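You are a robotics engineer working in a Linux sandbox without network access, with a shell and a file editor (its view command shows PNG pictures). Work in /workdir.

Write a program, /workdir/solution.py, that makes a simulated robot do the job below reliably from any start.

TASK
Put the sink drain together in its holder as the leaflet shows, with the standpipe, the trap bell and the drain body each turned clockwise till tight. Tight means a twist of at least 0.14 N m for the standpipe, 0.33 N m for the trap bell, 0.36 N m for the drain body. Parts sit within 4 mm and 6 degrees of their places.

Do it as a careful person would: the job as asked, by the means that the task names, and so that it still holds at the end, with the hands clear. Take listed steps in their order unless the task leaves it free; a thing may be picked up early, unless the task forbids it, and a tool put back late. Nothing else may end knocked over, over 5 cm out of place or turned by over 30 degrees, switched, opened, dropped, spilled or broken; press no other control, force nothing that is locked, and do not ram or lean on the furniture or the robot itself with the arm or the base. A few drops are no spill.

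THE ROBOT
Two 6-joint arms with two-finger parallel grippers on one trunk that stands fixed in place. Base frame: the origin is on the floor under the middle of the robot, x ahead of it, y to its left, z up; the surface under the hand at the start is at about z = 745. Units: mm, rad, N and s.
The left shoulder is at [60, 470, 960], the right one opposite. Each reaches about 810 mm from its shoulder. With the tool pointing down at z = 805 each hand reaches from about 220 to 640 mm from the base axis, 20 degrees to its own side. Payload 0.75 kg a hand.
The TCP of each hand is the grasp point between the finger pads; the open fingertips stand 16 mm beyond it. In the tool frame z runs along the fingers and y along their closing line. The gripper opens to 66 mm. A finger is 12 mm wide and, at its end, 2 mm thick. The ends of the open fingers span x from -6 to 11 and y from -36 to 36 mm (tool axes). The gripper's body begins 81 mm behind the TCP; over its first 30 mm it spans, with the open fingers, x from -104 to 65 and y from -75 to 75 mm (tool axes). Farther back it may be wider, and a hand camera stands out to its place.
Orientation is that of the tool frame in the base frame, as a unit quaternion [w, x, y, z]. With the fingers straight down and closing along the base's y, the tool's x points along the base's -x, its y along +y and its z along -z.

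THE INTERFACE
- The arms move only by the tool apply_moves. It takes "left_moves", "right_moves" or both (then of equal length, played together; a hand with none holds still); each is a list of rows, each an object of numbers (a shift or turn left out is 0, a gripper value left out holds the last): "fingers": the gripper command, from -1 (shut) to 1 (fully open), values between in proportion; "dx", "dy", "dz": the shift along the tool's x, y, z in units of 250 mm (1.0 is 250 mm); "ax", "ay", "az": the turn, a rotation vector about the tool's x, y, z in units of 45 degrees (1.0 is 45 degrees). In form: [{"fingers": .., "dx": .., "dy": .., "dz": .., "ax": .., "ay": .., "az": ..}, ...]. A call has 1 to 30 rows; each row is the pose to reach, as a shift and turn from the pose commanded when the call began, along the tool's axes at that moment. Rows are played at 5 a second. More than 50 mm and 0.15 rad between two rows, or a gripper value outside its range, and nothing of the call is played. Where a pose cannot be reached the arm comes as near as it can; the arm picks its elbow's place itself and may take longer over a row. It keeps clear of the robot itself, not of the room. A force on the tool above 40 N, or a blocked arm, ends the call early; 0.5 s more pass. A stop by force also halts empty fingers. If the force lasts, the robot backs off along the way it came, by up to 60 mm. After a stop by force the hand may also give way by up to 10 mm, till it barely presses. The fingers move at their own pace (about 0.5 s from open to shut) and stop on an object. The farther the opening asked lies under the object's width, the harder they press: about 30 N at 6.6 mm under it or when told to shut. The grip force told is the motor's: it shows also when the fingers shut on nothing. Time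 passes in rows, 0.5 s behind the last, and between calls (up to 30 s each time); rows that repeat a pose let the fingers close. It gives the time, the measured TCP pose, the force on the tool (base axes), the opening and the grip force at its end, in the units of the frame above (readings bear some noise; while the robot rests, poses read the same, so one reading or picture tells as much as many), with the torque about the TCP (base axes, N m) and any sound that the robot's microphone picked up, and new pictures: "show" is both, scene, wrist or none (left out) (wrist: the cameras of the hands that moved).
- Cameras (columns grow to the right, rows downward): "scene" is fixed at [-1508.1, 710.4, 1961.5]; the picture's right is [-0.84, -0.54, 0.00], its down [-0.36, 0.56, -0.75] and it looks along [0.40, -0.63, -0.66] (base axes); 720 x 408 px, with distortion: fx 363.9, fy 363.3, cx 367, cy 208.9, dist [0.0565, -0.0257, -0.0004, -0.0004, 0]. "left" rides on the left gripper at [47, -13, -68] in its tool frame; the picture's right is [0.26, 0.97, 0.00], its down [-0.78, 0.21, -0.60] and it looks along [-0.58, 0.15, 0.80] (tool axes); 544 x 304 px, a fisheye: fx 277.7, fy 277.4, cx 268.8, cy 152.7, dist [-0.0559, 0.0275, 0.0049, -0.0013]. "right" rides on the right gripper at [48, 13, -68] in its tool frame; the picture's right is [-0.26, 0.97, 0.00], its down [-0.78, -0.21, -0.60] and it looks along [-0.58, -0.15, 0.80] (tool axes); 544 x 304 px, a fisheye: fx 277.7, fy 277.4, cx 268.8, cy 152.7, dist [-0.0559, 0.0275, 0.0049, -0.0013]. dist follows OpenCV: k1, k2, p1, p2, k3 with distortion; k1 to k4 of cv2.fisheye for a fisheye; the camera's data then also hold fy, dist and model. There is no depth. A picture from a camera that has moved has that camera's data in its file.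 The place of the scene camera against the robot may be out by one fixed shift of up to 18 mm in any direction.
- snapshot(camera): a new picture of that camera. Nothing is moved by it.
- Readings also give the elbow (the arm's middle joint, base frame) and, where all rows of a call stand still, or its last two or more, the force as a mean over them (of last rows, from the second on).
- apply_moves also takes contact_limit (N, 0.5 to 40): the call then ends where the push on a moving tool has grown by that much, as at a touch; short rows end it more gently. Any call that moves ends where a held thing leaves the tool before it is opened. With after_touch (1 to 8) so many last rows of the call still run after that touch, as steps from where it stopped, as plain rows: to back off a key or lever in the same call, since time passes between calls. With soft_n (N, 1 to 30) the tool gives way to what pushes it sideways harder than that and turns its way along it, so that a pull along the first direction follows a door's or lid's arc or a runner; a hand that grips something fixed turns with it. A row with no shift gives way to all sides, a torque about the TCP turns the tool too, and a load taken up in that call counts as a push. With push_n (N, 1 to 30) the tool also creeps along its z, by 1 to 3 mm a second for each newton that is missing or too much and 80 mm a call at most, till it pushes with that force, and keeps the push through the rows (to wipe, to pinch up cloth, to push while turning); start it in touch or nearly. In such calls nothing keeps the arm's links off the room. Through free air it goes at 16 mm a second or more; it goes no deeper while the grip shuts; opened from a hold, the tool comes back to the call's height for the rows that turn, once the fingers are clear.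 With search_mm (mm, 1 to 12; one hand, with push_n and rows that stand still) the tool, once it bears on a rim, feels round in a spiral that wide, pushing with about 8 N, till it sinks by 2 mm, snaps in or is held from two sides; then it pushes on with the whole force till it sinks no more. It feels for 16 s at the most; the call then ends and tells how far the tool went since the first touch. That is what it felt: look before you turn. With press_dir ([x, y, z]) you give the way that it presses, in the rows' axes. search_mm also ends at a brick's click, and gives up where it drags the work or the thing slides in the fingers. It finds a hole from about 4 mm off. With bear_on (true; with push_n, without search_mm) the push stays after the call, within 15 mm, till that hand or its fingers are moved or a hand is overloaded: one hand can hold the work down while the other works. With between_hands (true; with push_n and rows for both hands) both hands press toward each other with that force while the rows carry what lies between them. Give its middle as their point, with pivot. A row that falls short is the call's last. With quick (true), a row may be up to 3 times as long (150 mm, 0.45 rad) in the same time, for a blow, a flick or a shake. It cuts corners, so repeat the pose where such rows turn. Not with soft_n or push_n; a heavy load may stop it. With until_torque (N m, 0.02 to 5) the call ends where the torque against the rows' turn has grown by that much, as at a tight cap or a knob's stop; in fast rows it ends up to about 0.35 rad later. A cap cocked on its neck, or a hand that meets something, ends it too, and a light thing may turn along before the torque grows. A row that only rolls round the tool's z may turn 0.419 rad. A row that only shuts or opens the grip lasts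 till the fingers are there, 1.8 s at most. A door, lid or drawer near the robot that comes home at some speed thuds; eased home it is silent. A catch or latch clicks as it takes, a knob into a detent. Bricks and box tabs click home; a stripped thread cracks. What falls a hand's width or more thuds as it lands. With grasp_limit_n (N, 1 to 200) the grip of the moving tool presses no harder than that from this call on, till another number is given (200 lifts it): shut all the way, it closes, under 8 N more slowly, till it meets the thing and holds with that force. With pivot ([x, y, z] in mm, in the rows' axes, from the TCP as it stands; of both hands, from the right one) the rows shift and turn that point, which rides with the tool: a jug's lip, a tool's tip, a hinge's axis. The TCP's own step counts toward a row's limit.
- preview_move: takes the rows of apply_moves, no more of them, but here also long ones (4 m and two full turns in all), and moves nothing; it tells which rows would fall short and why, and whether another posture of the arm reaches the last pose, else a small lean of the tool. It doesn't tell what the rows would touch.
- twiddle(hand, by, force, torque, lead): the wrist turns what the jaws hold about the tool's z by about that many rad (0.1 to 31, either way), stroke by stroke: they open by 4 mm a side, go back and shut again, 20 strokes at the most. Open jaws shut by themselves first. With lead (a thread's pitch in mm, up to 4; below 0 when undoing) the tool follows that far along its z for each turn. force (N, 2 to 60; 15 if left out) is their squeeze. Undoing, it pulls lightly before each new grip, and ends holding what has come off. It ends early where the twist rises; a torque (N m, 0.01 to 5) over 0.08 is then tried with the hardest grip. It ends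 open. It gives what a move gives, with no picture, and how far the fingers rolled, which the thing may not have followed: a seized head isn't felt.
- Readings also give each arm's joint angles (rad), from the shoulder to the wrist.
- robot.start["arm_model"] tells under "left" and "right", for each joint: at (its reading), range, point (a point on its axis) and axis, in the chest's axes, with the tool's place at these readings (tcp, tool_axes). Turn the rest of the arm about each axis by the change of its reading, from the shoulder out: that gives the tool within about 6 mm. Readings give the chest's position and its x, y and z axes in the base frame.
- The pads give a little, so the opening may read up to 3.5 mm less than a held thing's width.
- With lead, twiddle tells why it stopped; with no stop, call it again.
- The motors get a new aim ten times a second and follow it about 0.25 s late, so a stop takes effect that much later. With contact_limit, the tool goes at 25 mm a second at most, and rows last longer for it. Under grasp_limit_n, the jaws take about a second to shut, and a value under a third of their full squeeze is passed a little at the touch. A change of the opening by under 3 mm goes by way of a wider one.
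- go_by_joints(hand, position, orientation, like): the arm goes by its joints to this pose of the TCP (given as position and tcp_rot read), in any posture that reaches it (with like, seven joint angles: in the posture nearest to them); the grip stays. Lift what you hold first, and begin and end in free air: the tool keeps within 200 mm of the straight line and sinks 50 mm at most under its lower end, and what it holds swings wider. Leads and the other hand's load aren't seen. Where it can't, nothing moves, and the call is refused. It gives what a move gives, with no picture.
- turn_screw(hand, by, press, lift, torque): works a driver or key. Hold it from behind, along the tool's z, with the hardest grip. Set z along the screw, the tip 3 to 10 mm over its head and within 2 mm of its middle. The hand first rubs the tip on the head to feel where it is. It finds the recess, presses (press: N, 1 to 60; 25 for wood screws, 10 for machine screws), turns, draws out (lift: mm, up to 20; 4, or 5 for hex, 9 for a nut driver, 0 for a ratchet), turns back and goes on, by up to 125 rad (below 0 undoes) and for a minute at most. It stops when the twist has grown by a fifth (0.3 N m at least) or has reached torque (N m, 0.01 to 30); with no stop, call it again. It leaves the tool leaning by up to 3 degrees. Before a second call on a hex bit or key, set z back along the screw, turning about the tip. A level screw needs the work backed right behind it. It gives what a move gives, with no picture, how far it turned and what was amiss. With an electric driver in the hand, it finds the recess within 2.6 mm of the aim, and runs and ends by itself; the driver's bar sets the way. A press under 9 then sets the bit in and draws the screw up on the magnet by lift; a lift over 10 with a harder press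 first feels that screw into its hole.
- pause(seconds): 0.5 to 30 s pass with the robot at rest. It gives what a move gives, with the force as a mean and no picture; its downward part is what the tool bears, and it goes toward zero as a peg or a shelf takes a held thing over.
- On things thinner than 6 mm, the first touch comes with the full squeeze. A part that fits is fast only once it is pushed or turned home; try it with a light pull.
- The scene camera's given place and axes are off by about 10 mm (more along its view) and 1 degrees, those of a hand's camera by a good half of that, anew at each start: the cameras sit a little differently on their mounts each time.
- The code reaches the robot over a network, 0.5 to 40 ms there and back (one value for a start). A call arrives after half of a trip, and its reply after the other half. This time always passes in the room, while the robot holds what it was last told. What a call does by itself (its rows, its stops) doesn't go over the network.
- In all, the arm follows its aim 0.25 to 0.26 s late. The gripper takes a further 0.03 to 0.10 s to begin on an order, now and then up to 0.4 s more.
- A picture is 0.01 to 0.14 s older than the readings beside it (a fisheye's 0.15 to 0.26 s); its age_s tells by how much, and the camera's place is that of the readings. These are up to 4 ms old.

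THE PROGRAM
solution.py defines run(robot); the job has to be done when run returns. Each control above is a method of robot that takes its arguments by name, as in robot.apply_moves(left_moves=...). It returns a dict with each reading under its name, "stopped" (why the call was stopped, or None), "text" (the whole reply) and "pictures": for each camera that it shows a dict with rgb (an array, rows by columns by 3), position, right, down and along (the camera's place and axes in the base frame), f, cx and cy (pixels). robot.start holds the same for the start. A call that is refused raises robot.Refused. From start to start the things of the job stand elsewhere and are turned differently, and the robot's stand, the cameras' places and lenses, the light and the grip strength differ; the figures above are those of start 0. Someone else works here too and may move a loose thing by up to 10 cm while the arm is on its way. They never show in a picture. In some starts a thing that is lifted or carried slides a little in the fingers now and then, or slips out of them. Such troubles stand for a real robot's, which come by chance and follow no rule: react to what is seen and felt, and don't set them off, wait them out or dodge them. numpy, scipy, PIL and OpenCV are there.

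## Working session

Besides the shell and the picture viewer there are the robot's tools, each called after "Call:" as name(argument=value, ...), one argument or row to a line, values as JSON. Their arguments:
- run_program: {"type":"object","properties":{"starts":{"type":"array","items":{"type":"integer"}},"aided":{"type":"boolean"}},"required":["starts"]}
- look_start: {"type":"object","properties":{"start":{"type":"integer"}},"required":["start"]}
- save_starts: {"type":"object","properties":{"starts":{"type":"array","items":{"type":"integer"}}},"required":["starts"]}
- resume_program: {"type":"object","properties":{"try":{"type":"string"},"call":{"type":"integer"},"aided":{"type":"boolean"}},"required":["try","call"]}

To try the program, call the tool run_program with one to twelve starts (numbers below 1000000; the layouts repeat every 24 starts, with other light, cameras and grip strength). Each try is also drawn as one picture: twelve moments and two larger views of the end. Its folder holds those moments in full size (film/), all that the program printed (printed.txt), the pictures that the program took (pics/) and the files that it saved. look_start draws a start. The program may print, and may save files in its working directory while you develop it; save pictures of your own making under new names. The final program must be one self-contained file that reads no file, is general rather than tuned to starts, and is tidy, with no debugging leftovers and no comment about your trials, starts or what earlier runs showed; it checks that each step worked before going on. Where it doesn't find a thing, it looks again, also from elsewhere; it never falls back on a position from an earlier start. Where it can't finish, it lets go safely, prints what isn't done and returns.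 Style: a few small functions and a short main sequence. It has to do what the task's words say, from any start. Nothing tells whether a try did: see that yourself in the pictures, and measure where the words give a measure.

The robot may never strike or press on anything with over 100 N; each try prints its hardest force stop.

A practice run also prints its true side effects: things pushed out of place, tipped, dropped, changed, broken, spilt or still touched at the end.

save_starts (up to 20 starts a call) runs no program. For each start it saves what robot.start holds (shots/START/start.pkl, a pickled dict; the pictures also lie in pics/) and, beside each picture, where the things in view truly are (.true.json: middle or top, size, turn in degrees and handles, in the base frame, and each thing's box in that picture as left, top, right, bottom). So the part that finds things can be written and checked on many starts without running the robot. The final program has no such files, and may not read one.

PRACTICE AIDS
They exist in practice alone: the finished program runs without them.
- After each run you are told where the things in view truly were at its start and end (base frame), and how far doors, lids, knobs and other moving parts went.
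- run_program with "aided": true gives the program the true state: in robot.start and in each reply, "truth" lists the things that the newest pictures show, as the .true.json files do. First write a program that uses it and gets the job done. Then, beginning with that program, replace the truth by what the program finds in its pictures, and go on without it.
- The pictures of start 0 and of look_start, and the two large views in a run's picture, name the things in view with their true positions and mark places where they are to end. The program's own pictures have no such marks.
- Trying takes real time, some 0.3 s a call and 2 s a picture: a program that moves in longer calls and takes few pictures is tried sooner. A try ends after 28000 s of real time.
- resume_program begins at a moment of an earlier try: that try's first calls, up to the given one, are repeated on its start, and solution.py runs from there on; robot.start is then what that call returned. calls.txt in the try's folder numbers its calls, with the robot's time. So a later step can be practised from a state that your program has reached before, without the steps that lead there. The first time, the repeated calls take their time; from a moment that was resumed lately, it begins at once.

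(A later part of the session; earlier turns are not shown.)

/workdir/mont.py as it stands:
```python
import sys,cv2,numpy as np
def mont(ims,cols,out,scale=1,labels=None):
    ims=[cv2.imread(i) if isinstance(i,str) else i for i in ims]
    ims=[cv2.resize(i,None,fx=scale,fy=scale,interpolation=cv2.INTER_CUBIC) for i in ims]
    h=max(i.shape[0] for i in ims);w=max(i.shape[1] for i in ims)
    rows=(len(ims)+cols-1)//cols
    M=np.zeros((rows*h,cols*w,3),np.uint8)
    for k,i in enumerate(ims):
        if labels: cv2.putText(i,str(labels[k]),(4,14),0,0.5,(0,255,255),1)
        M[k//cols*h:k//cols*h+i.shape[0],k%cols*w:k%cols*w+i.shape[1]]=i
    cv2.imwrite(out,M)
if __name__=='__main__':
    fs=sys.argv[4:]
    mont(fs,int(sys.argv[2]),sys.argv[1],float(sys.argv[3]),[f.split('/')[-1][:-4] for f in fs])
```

View /workdir/v/a.png

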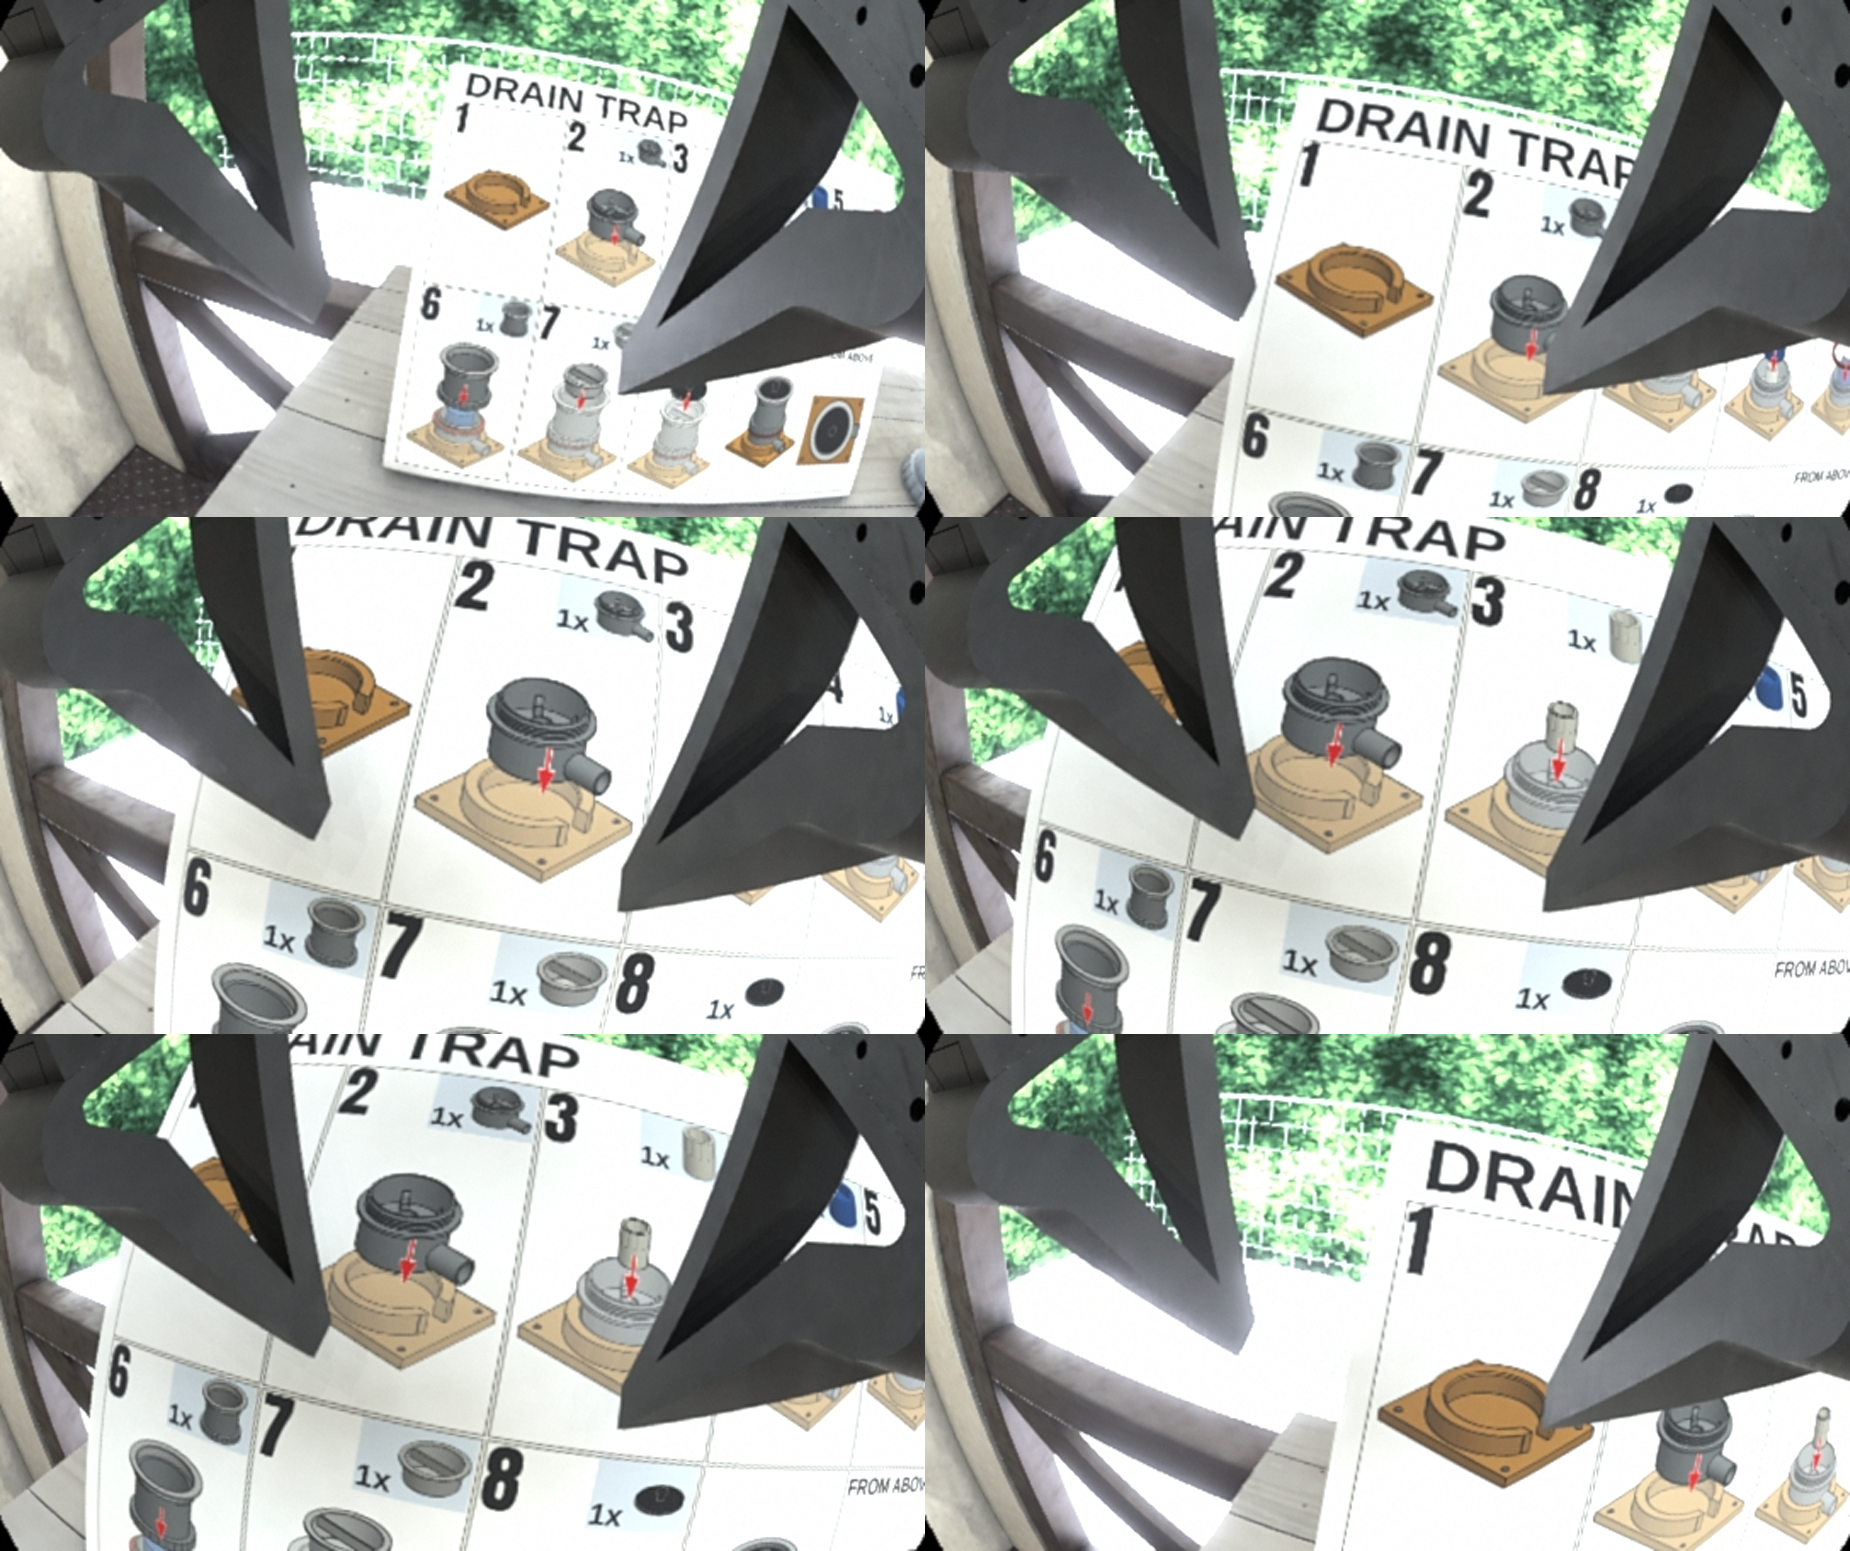

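View /workdir/runs/003_start0/film.png

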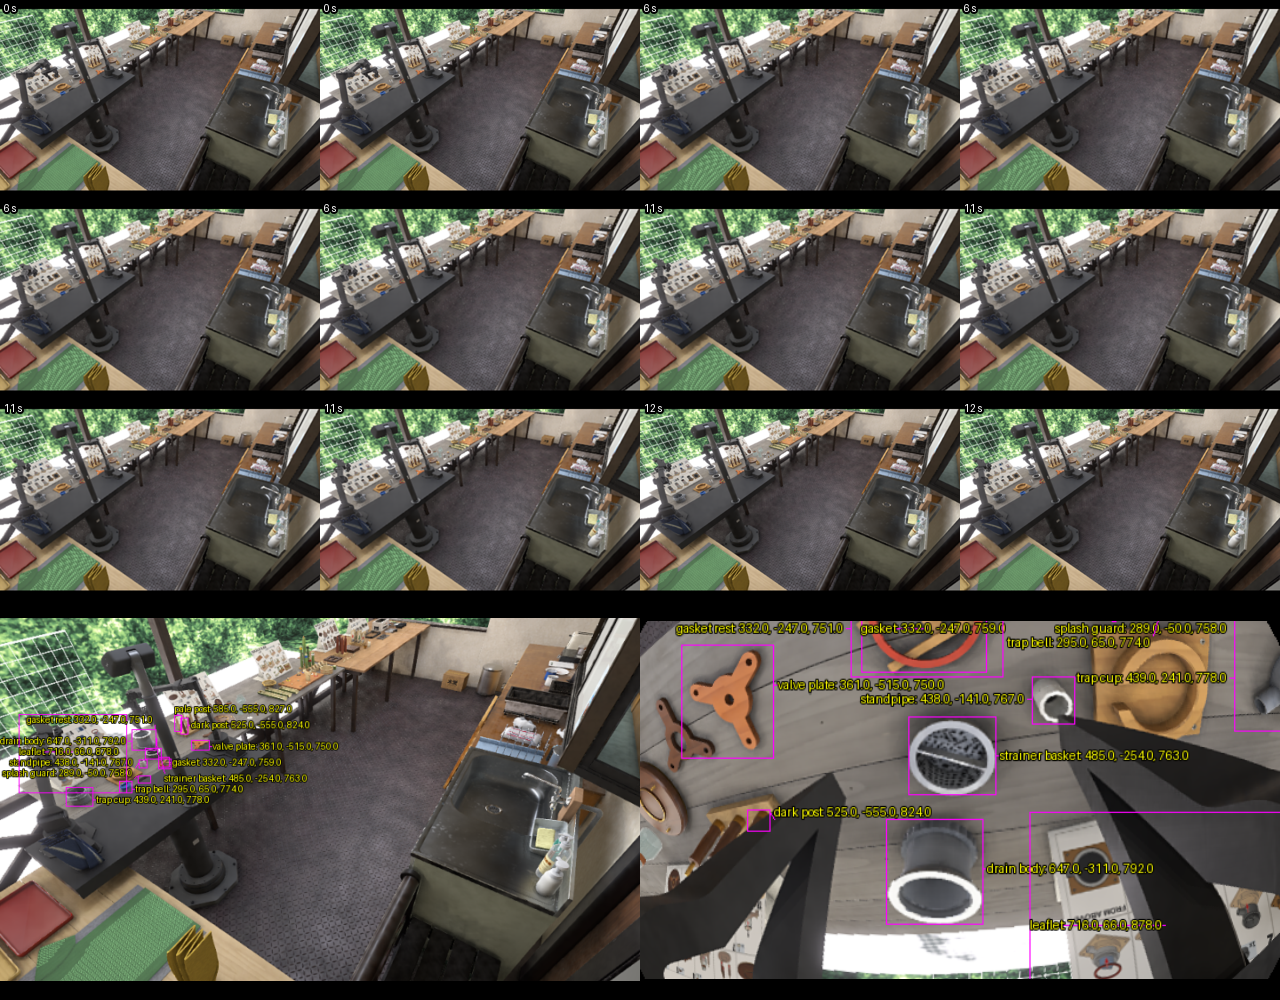

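```bash
cd /workdir; cat > cam.py <<'E'
import numpy as np, cv2, json
def loadpic(path):
    c=json.load(open(path[:-4]+'.json'))
    c={k:(np.array(v) if isinstance(v,list) else v) for k,v in c.items()}
    c['rgb']=cv2.imread(path)[:,:,::-1].copy()
    return c
def project(c,P):
    A=np.array([c['right'],c['down'],c['along']])
    q=(np.asarray(P,float)-c['position'])@A.T
    r=np.hypot(q[...,0],q[...,1])+1e-9
    th=np.arctan2(r,q[...,2]);k=c['dist'];t2=th*th
    d=th*(1+t2*(k[0]+t2*(k[1]+t2*(k[2]+t2*k[3]))))/r
    return np.stack([c['cx']+c['f']*d*q[...,0],c['cy']+c['fy']*d*q[...,1]],-1)
def topview(c,z,x0=200,x1=800,y0=-550,y1=500,s=1.):
    X,Y=np.meshgrid(np.arange(x1,x0,-s),np.arange(y1,y0,-s),indexing='ij')
    uv=project(c,np.stack([X,Y,np.full(X.shape,z)],-1)).astype(np.float32)
    return cv2.remap(c['rgb'],uv[...,0],uv[...,1],cv2.INTER_LINEAR)
E
python3 - <<'E'
from cam import *
from mont import mont
ims=[]
for s in range(12):
    a=topview(loadpic(f'shots/{s}/pics/000_left.png'),760,250,650,-250,250);b=topview(loadpic(f'shots/{s}/pics/000_right.png'),760,250,650,-250,250)
    def sat(i):
        i=i.astype(int);return i.max(2)-i.min(2)+0.1*i.max(2)
    m=sat(a)>sat(b)
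    im=np.where(m[...,None],a,b)[:,:,::-1].copy()
    for x in range(300,650,50): cv2.line(im,(0,650-x),(500,650-x),(0,255,0) if x%100==0 else (0,90,0),1)
    for y in range(-200,250,50): cv2.line(im,(250-y,0),(250-y,400),(0,255,0) if y%100==0 else (0,90,0),1)
    for sy in (470,-470): cv2.circle(im,(250-sy,650-60),600,(255,0,255),1)
    ims.append(im)
mont(ims,4,'v/a.png',0.8,range(12))
E
```

```text
(no output)
```

View /workdir/v/a.png

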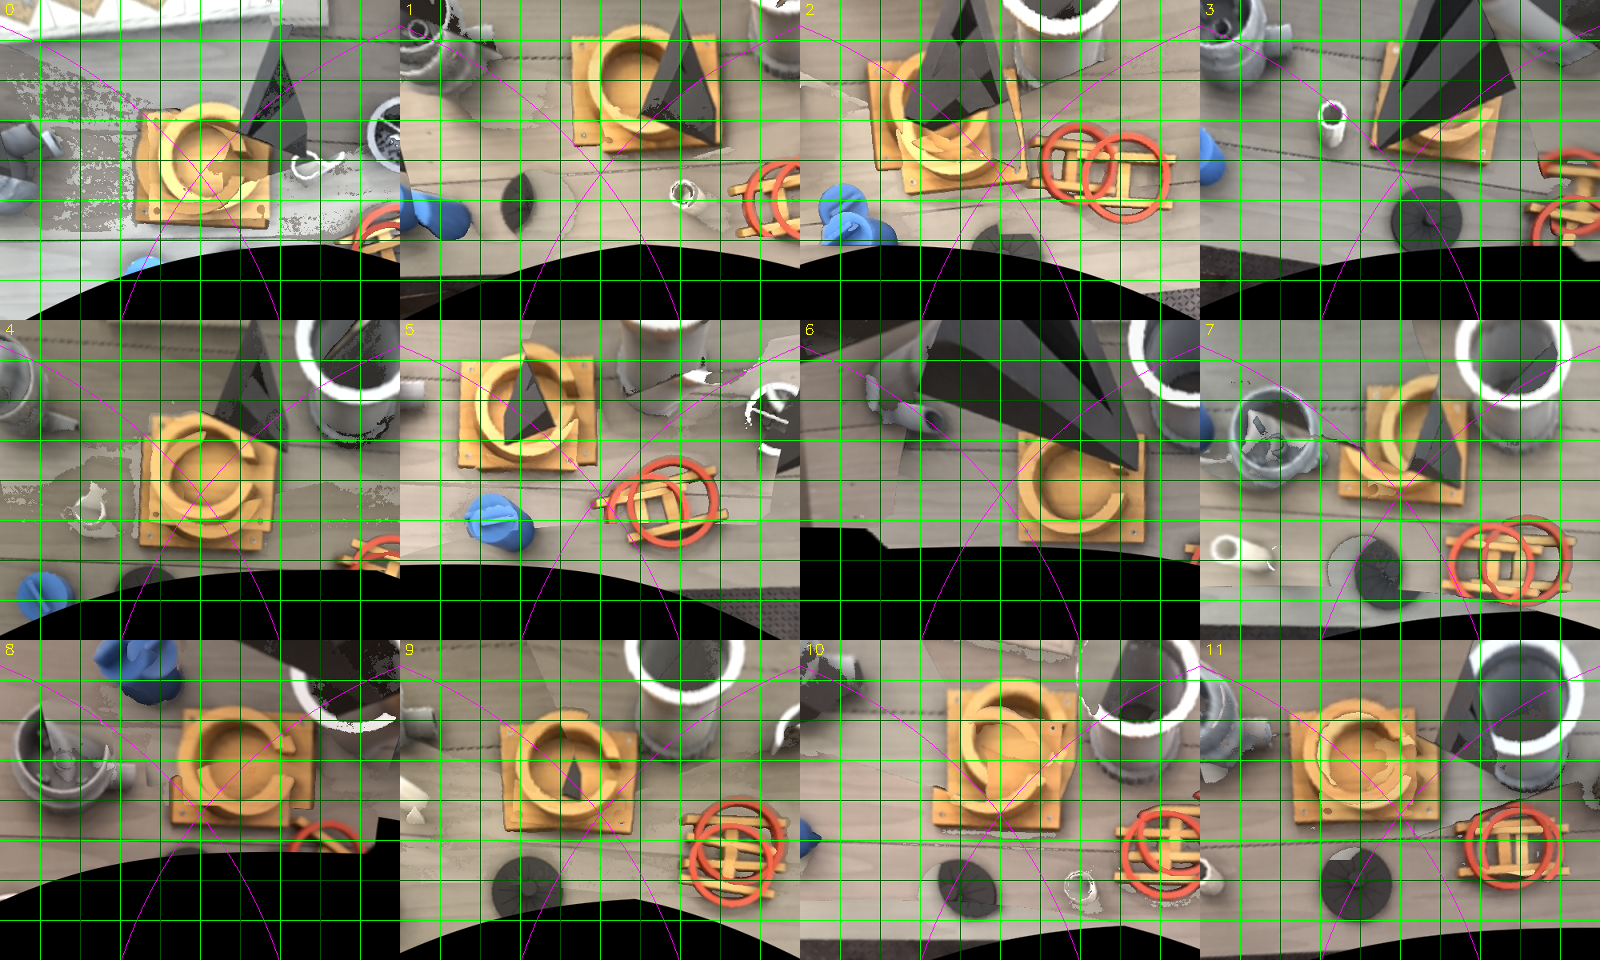

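```bash
cd /workdir
cat > kin.py <<'E'
import numpy as np
from scipy.spatial.transform import Rotation as Rot
SH={'left':np.array([60.,470,960]),'right':np.array([60.,-470,960])}
L1,L2,L3=305.94,300.,199.7
def fk_model(m,q):
    R=np.eye(3);t=np.zeros(3)
    for i in range(7):
        a=np.array(m['axis'][i])
        if not a.any(): continue
        Ri=Rot.from_rotvec(a/np.linalg.norm(a)*(q[i]-m['at'][i])).as_matrix();p=np.array(m['point'][i])
        t=t+R@(p-Ri@p);R=R@Ri
    return R@np.array(m['tcp'])+t+[0,0,960],R@np.array(m['tool_axes']).T
def wrist_dist(side,p,R):
    return np.linalg.norm(np.array(p)-R.apply([0,0,L3])-SH[side])
E
python3 - <<'E'
import pickle,numpy as np
from kin import *
np.set_printoptions(precision=3,suppress=True)
for s in (0,1,6):
  d=pickle.load(open(f'shots/{s}/start.pkl','rb'))
  for side in('left','right'):
    m=d['arm_model'][side]
    p,R=fk_model(m,[0]*7);print(side,p,R.T.round(3).tolist())
    c=d['pictures'][side];q=d[side+'_tcp_rot'];Rt=Rot.from_quat(q[1:]+q[:1])
    print('  cam',Rt.inv().apply(c['position']-d[side+'_position']),Rt.inv().apply([c['right'],c['down'],c['along']]).round(3).tolist(),c['f'],c['fy'],c['cx'],c['cy'],c['dist'])
m=d['arm_model']['left']
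for side in('left','right'):
  m=d['arm_model'][side]
  for i in (0,1,3,4,5,6):
    q=np.zeros(7);q[i]=0.1;p,R=fk_model(m,q);p0,R0=fk_model(m,np.zeros(7));print(side,i,Rot.from_matrix(R@R0.T).as_rotvec()*10,(p-p0)*10)
E
```

```text
left [ 119.556  470.069 1759.734] [[1.0, -0.001, 0.001], [0.001, 1.0, -0.0], [-0.001, 0.0, 1.0]]
  cam [ 46.956 -12.974 -68.094] [[0.255, 0.967, -0.001], [-0.777, 0.204, -0.596], [-0.576, 0.152, 0.803]] 277.7 277.4 268.8 152.7 [-0.056  0.028  0.005 -0.001]
right [ 119.379 -469.969 1759.748] [[1.0, 0.001, 0.001], [-0.001, 1.0, -0.0], [-0.001, -0.0, 1.0]]
  cam [ 47.358  12.984 -68.209] [[-0.258, 0.966, 0.002], [-0.776, -0.206, -0.597], [-0.576, -0.155, 0.802]] 277.7 277.4 268.8 152.7 [-0.056  0.028  0.005 -0.001]
left [ 119.568  469.937 1759.735] [[1.0, -0.001, 0.001], [0.001, 1.0, -0.0], [-0.001, 0.0, 1.0]]
  cam [ 47.922 -12.038 -68.293] [[0.256, 0.967, 0.002], [-0.776, 0.207, -0.596], [-0.577, 0.151, 0.803]] 277.7 277.4 268.8 152.7 [-0.056  0.028  0.005 -0.001]
right [ 119.571 -469.957 1759.802] [[1.0, 0.001, 0.001], [-0.001, 1.0, -0.0], [-0.001, 0.0, 1.0]]
  cam [ 48.412  12.35  -68.612] [[-0.257, 0.966, 0.0], [-0.775, -0.206, -0.597], [-0.577, -0.153, 0.802]] 277.7 277.4 268.8 152.7 [-0.056  0.028  0.005 -0.001]
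left [ 119.543  469.987 1759.725] [[1.0, -0.001, 0.001], [0.001, 1.0, -0.0], [-0.001, -0.0, 1.0]]
  cam [ 47.946 -12.242 -68.101] [[0.259, 0.966, 0.0], [-0.774, 0.208, -0.599], [-0.578, 0.155, 0.801]] 277.7 277.4 268.8 152.7 [-0.056  0.028  0.005 -0.001]
right [ 119.349 -470.008 1759.619] [[1.0, 0.001, 0.001], [-0.001, 1.0, -0.0], [-0.001, 0.0, 1.0]]
  cam [ 48.149  12.588 -68.494] [[-0.254, 0.967, -0.001], [-0.776, -0.204, -0.597], [-0.578, -0.151, 0.802]] 277.7 277.4 268.8 152.7 [-0.056  0.028  0.005 -0.001]
left 0 [-0. -0. -1.] [ -2.988 -59.443   0.   ]
left 1 [0. 1. 0.] [795.418  -0.006 -99.397]
left 3 [ 0.  1. -0.] [498.924  -0.004 -24.923]
left 4 [ 0.  0. -1.] [0.037 0.021 0.   ]
left 5 [0. 1. 0.] [199.412  -0.021  -9.916]
left 6 [ 0.  0. -1.] [0.013 0.122 0.   ]
right 0 [-0. -0.  1.] [-2.957 59.25   0.   ]
right 1 [-0.  1.  0.] [795.322   0.035 -99.198]
right 3 [-0.  1. -0.] [498.839   0.022 -24.737]
right 4 [-0. -0.  1.] [-0.01  -0.136 -0.   ]
right 5 [-0.  1. -0.] [199.387   0.005  -9.823]
right 6 [-0.  0.  1.] [ 0.065 -0.118  0.   ]
```

```bash
cd /workdir; cat > lib0.py <<'E'
import numpy as np, pickle
from scipy.spatial.transform import Rotation as Rot
np.set_printoptions(precision=2,suppress=True,linewidth=150)
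SH={'left':np.array([60.,470,960]),'right':np.array([60.,-470,960])}
def qrot(q): return Rot.from_quat([q[1],q[2],q[3],q[0]])
DOWN=Rot.from_matrix(np.diag([-1.,1,-1]))
def rz(a): return Rot.from_euler('z',a,degrees=True)
def down(yaw=0,pitch=0):
    return Rot.from_euler('z',yaw,degrees=True)*Rot.from_euler('y',-pitch,degrees=True)*DOWN
def heading(side,p): return np.degrees(np.arctan2(p[1]-SH[side][1],p[0]-SH[side][0]))
def wdist(side,p,R): return np.linalg.norm(np.array(p)-R.apply([0,0,199.7])-SH[side])
class Arm:
    def __init__(s,robot,side):
        s.r=robot;s.side=side;s.last=robot.start
        s.p=np.array(robot.start[side+'_position']);s.R=qrot(robot.start[side+'_tcp_rot'])
    def pose(s): return np.array(s.last[s.side+'_position']),qrot(s.last[s.side+'_tcp_rot'])
    def rows(s,p,R,step=30,n=None,hold=0,fingers=None):
        d=s.R.inv().apply(np.array(p)-s.p);a=(s.R.inv()*R).as_rotvec()
        n=n or max(1,int(np.ceil(max(np.linalg.norm(d)/step,np.linalg.norm(a)/0.13))))
        rows=[]
        for k in list(range(1,n+1))+[n]*hold:
            f=k/n
            r=dict(zip(('dx','dy','dz','ax','ay','az'),map(float,np.r_[d*f/250,a*f/(np.pi/4)])))
            if fingers is not None:r['fingers']=fingers
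            rows.append(r)
        return rows
    def go(s,p,R=None,step=30,n=None,hold=0,fingers=None,**kw):
        R=s.R if R is None else R
        o=s.r.apply_moves(**{s.side+'_moves':s.rows(p,R,step,n,hold,fingers)},**kw)
        s.p=np.array(p,float);s.R=R;s.last=o
        if o['stopped'] or 'reach' in o['text']: print('!!',o['stopped'],[l for l in o['text'].split('\n') if 'reach' in l])
        return o
    def joints(s,p,R):
        q=R.as_quat()
        o=s.r.go_by_joints(hand=s.side,position=list(map(float,p)),orientation=[float(q[3]),*map(float,q[:3])])
        s.p=np.array(p,float);s.R=R;s.last=o
        return o
E
cat lib0.py > solution.py; cat >> solution.py <<'E'
def run(robot):
    A={'left':Arm(robot,'left'),'right':Arm(robot,'right')}
    T={t['name']:np.array(t['centre']) for t in robot.start['truth']}
    T['holder']=np.array([430,0,765.])
    log=[]
    for side,names in (('left',['holder','trap bell','trap cup']),('right',['holder','splash guard','standpipe','gasket','strainer basket','drain body'])):
        a=A[side]; a.joints(a.p+[0,0,5],a.R)
        for nm in names:
            c=T[nm];h=heading(side,c)
            D={'holder':130,'trap cup':105,'drain body':130,'standpipe':65,'trap bell':85}.get(nm,90)
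            for dyaw,pitch,off in ((0,0,(10,0,D+30)),(0,-15,(-5,0,D)),(30,10,(-20,0,D)),(-30,25,(-20,0,D)),(0,40,(-10,0,D+10))):
                R=down(h+dyaw,pitch);p=c-R.apply(off)
                if wdist(side,p,R)>600: print('skip',nm,dyaw,pitch);continue
                if np.linalg.norm(p-a.p)>130: 
                    a.go([a.p[0],a.p[1],max(a.p[2],920)]);a.go([p[0],p[1],max(p[2],920)],R)
                o=a.go(p,R,hold=3,show='wrist')
                pm,Rm=a.pose();print(nm,len(log),pm-p,np.degrees((Rm*R.inv()).as_rotvec()),o[side+'_ft_force'])
                log.append(dict(name=nm,side=side,cmd=(p,R.as_matrix()),o=o))
        a.go([a.p[0],a.p[1],950]);a.go([350,300 if side=='left' else -300,980],down(0,0))
    pickle.dump(log,open('closeups.pkl','wb'))
E
```

```text
(no output)
```

Call:
run_program(
  starts=[0],
  aided=true,
)

```text
start 0: the program ran to its end; ended at 98 s after 55 calls; force stops 0; side effects: none; picture: runs/004_start0/film.png
truly, at the start (base frame, mm): trap cup middle [439.0, 241.0, 778.0], turned -63.0 degrees; gasket middle [332.0, -247.0, 759.0], turned -71.0 degrees; strainer basket middle [485.0, -254.0, 763.0], turned -119.0 degrees; splash guard middle [289.0, -50.0, 758.0], turned 99.0 degrees; standpipe middle [438.0, -141.0, 767.0], turned 175.0 degrees; trap bell middle [295.0, 65.0, 774.0], turned -94.0 degrees; drain body middle [647.0, -311.0, 792.0], turned -16.0 degrees; gasket rest middle [332.0, -247.0, 751.0], turned -71.0 degrees; leaflet middle [716.0, 66.0, 878.0], turned -85.0 degrees; valve plate middle [361.0, -515.0, 750.0], turned -90.0 degrees; dark post middle [525.0, -555.0, 824.0], turned -90.0 degrees; pale post middle [585.0, -555.0, 827.0], turned -90.0 degrees
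truly, at the end (base frame, mm): trap cup middle [439.0, 241.0, 778.0], turned -63.0 degrees; gasket middle [332.0, -260.0, 759.0], turned -63.0 degrees; strainer basket middle [485.0, -254.0, 763.0], turned -119.0 degrees; splash guard middle [289.0, -50.0, 758.0], turned 99.0 degrees; standpipe middle [438.0, -141.0, 767.0], turned 175.0 degrees; trap bell middle [335.0, 122.0, 774.0], turned -88.0 degrees; drain body middle [647.0, -311.0, 792.0], turned -16.0 degrees; valve plate middle [361.0, -515.0, 750.0], turned -90.0 degrees; dark post middle [525.0, -555.0, 824.0], turned -90.0 degrees; gasket rest middle [332.0, -260.0, 751.0], turned -63.0 degrees; pale post middle [585.0, -555.0, 827.0], turned -90.0 degrees; dark post middle [525.0, -615.0, 824.0], turned -90.0 degrees; pale post middle [585.0, -615.0, 827.0], turned -90.0 degrees; wide ring plate middle [349.0, -665.0, 750.0], turned 90.0 degrees; dark post middle [525.0, -675.0, 824.0], turned -90.0 degrees; post holder middle [555.0, -615.0, 762.0], turned -90.0 degrees
1 (row 1: the arm can't take that pose from this posture; short by 9.0 mm and 0.07 rad)"]
gasket 27 [ 35.02  43.89 -46.83] [ 29.39 -38.97  -2.77] [-1.4, 0.9, -1.5]
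!! None ['right hand out of reach, approached as far as the arm can: row 5 (row 5: joint 4 at its end (1 is at the shoulder); short by 9.0 mm and 0.122 rad)']
gasket 28 [ 58.86  77.35 -53.86] [ 27.45 -32.34 -13.69] [1.5, 4.0, 4.4]
!! None ['right hand out of reach, approached as far as the arm can: row 5 (row 5: joint 6 at its end (1 is at the shoulder); short by 6.0 mm and 0.14 rad)']
gasket 29 [ 88.62  66.62 -51.72] [ 10.33 -31.14  18.6 ] [-3.6, -6.0, 7.3]
!! None ['right hand out of reach, approached as far as the arm can: row 3 (row 3: joint 4 at its end (1 is at the shoulder); short by 4.0 mm and 0.052 rad)']
gasket 30 [ 97.73  95.81 -44.38] [ 11.8  -24.07   3.45] [1.9, 6.3, 9.3]
!! None ["right hand out of reach, approached as far as the arm can: row 4 (row 4: the arm can't take that pose from this posture; short by 7.0 mm and 0.017 rad)"]
strainer basket 31 [-48.91  67.07  -6.3 ] [ 21.3  -41.35  11.28] [-8.8, -5.1, 3.4]
!! None ["right hand out of reach, approached as far as the arm can: row 1 (row 1: the arm can't take that pose from this posture; short by 9.0 mm and 0.07 rad)"]
strainer basket 32 [-54.36  62.03  24.67] [ 28.69 -53.55  11.38] [-8.8, -5.9, 2.9]
!! None ['right hand out of reach, approached as far as the arm can: row 3 (row 3: joint 4 at its end (1 is at the shoulder); short by 5.0 mm and 0.052 rad)']
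strainer basket 33 [-16.93  94.01  14.54] [ 25.93 -38.59  -6.65] [0.9, 3.3, 4.9]
!! None ['right hand out of reach, approached as far as the arm can: row 7 (row 7: joint 6 at its end (1 is at the shoulder); short by 5.0 mm and 0.122 rad)']
strainer basket 34 [ 2.58 84.4  12.88] [ 15.63 -37.41  12.49] [-5.2, -7.5, 5.7]
!! None ['right hand out of reach, approached as far as the arm can: row 1 (row 1: joint 6 at its end (1 is at the shoulder); short by 5.0 mm and 0.052 rad)']
strainer basket 35 [ 12.93 124.09  19.92] [ 19.8  -20.22 -12.45] [1.8, 2.7, 4.8]
skip drain body 0 0
skip drain body 0 -15
drain body 36 [-46.69  49.67  42.45] [ 19.41 -19.61 -12.41] [-11.0, -2.8, -1.2]
!! None ['right hand out of reach, approached as far as the arm can: row 3 (row 3: joint 6 at its end (1 is at the shoulder); short by 4.0 mm and 0.052 rad)']
drain body 37 [-8.17 16.48 44.13] [  9.24 -13.69  30.38] [12.2, 2.8, -0.6]
drain body 38 [18.65 15.83 49.48] [  9.38 -15.28  30.69] [-2.4, 0.6, 3.4]
```

```bash
cd /workdir; head -32 runs/004_start0/printed.txt | cut -c1-170; ls runs/004_start0; python3 - <<'E'
import cv2,pickle
from mont import mont
L=pickle.load(open('runs/004_start0/closeups.pkl','rb'))
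ims=[cv2.rotate(l['o']['pictures'][l['side']]['rgb'][:,:,::-1].copy(),cv2.ROTATE_180)[:,100:444].copy() for l in L]
mont(ims[:25],5,'v/a.png',1.1,range(25))
E
```

```text
skip holder 0 0
skip holder 0 -15
holder 0 [-0.45  1.51 -3.05] [0.31 0.38 0.65] [2.9, -4.0, 4.1]
holder 1 [ -3.36   2.08 -22.57] [1.89 1.73 0.08] [10.5, -10.5, -2.8]
holder 2 [ -1.7    4.37 -19.62] [2.14 1.37 0.16] [8.6, -9.8, -5.2]
trap bell 3 [-1.72  4.65 -6.4 ] [0.84 0.31 0.29] [-7.5, 13.6, -1.4]
trap bell 4 [-1.82  4.85 -6.3 ] [0.73 0.36 0.06] [-9.1, 15.8, 0.1]
trap bell 5 [ -1.12   4.14 -16.94] [1.95 1.29 0.  ] [6.3, -11.4, -3.0]
trap bell 6 [ -2.18   1.35 -11.68] [ 1.33  0.83 -0.14] [3.8, -5.8, -3.8]
!! None ["left hand out of reach, approached as far as the arm can: row 5 (row 5: the arm can't take that pose from this posture; short by 6.0 mm and 0.087 rad)"]
trap bell 7 [  4.99   1.06 -11.45] [ 4.03  1.52 -5.04] [5.8, -8.7, -5.3]
trap cup 8 [ 12.54 -20.13  -0.7 ] [ 2.45  1.1  -5.  ] [-1.7, 0.8, 2.5]
trap cup 9 [ 11.17 -17.34  -4.32] [ 2.57  1.56 -4.76] [-17.1, 11.3, -1.6]
trap cup 10 [ 12.82 -11.46 -13.03] [ 3.77  2.61 -4.86] [12.2, -8.2, -3.0]
trap cup 11 [ 16.87 -14.94  -5.61] [ 2.99  2.12 -4.81] [3.8, -2.3, -2.9]
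trap cup 12 [ 17.42 -10.19  -5.17] [ 3.19  2.17 -4.78] [10.1, -5.2, -4.4]
!! None ["left hand out of reach, approached as far as the arm can: row 1 (row 1: the arm can't take that pose from this posture; short by 18.0 mm and 0.0 rad)"]
!! None ["left hand out of reach, approached as far as the arm can: row 1 (row 1: the arm can't take that pose from this posture; short by 5.0 mm and 0.122 rad)"]
skip holder 0 0
skip holder 0 -15
holder 13 [ 0.74 -1.56 -3.55] [-0.31  0.04 -0.34] [2.7, 2.7, 5.2]
holder 14 [ -1.45  -4.18 -23.17] [-2.15  1.32 -0.01] [6.3, 9.9, -4.2]
holder 15 [ -3.6   -2.17 -20.22] [-2.21  1.57  0.11] [6.3, 9.7, -4.9]
splash guard 16 [-0.59 -4.58 -5.7 ] [-0.8   0.46 -0.22] [-7.4, -13.7, -0.1]
splash guard 17 [-0.64 -4.21 -5.93] [-0.53  0.31 -0.25] [-9.3, -16.9, 0.7]
splash guard 18 [ -3.76  -3.69 -18.36] [-2.31  1.09 -0.24] [6.9, 11.9, -4.2]
splash guard 19 [ -0.16  -2.94 -12.22] [-1.33  0.51  0.09] [2.9, 7.3, -4.7]
!! None ["right hand out of reach, approached as far as the arm can: row 5 (row 5: the arm can't take that pose from this posture; short by 6.0 mm and 0.087 rad)"]
splash guard 20 [ -4.76   3.06 -12.98] [-3.64  2.61 -5.29] [2.5, 9.2, -7.6]
standpipe 21 [-4.94 -9.97 -5.6 ] [-1.85  2.   -4.67] [1.4, 2.4, 3.5]
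standpipe 22 [ -8.15 -12.27 -10.28] [-2.31  2.09 -4.76] [-15.6, -12.8, 1.4]
standpipe 23 [-12.63 -11.9  -22.24] [-3.82  3.5  -5.14] [9.9, 8.5, -5.4]
calls.txt
closeups.pkl
film
film.png
pics
printed.txt
solution.py
```

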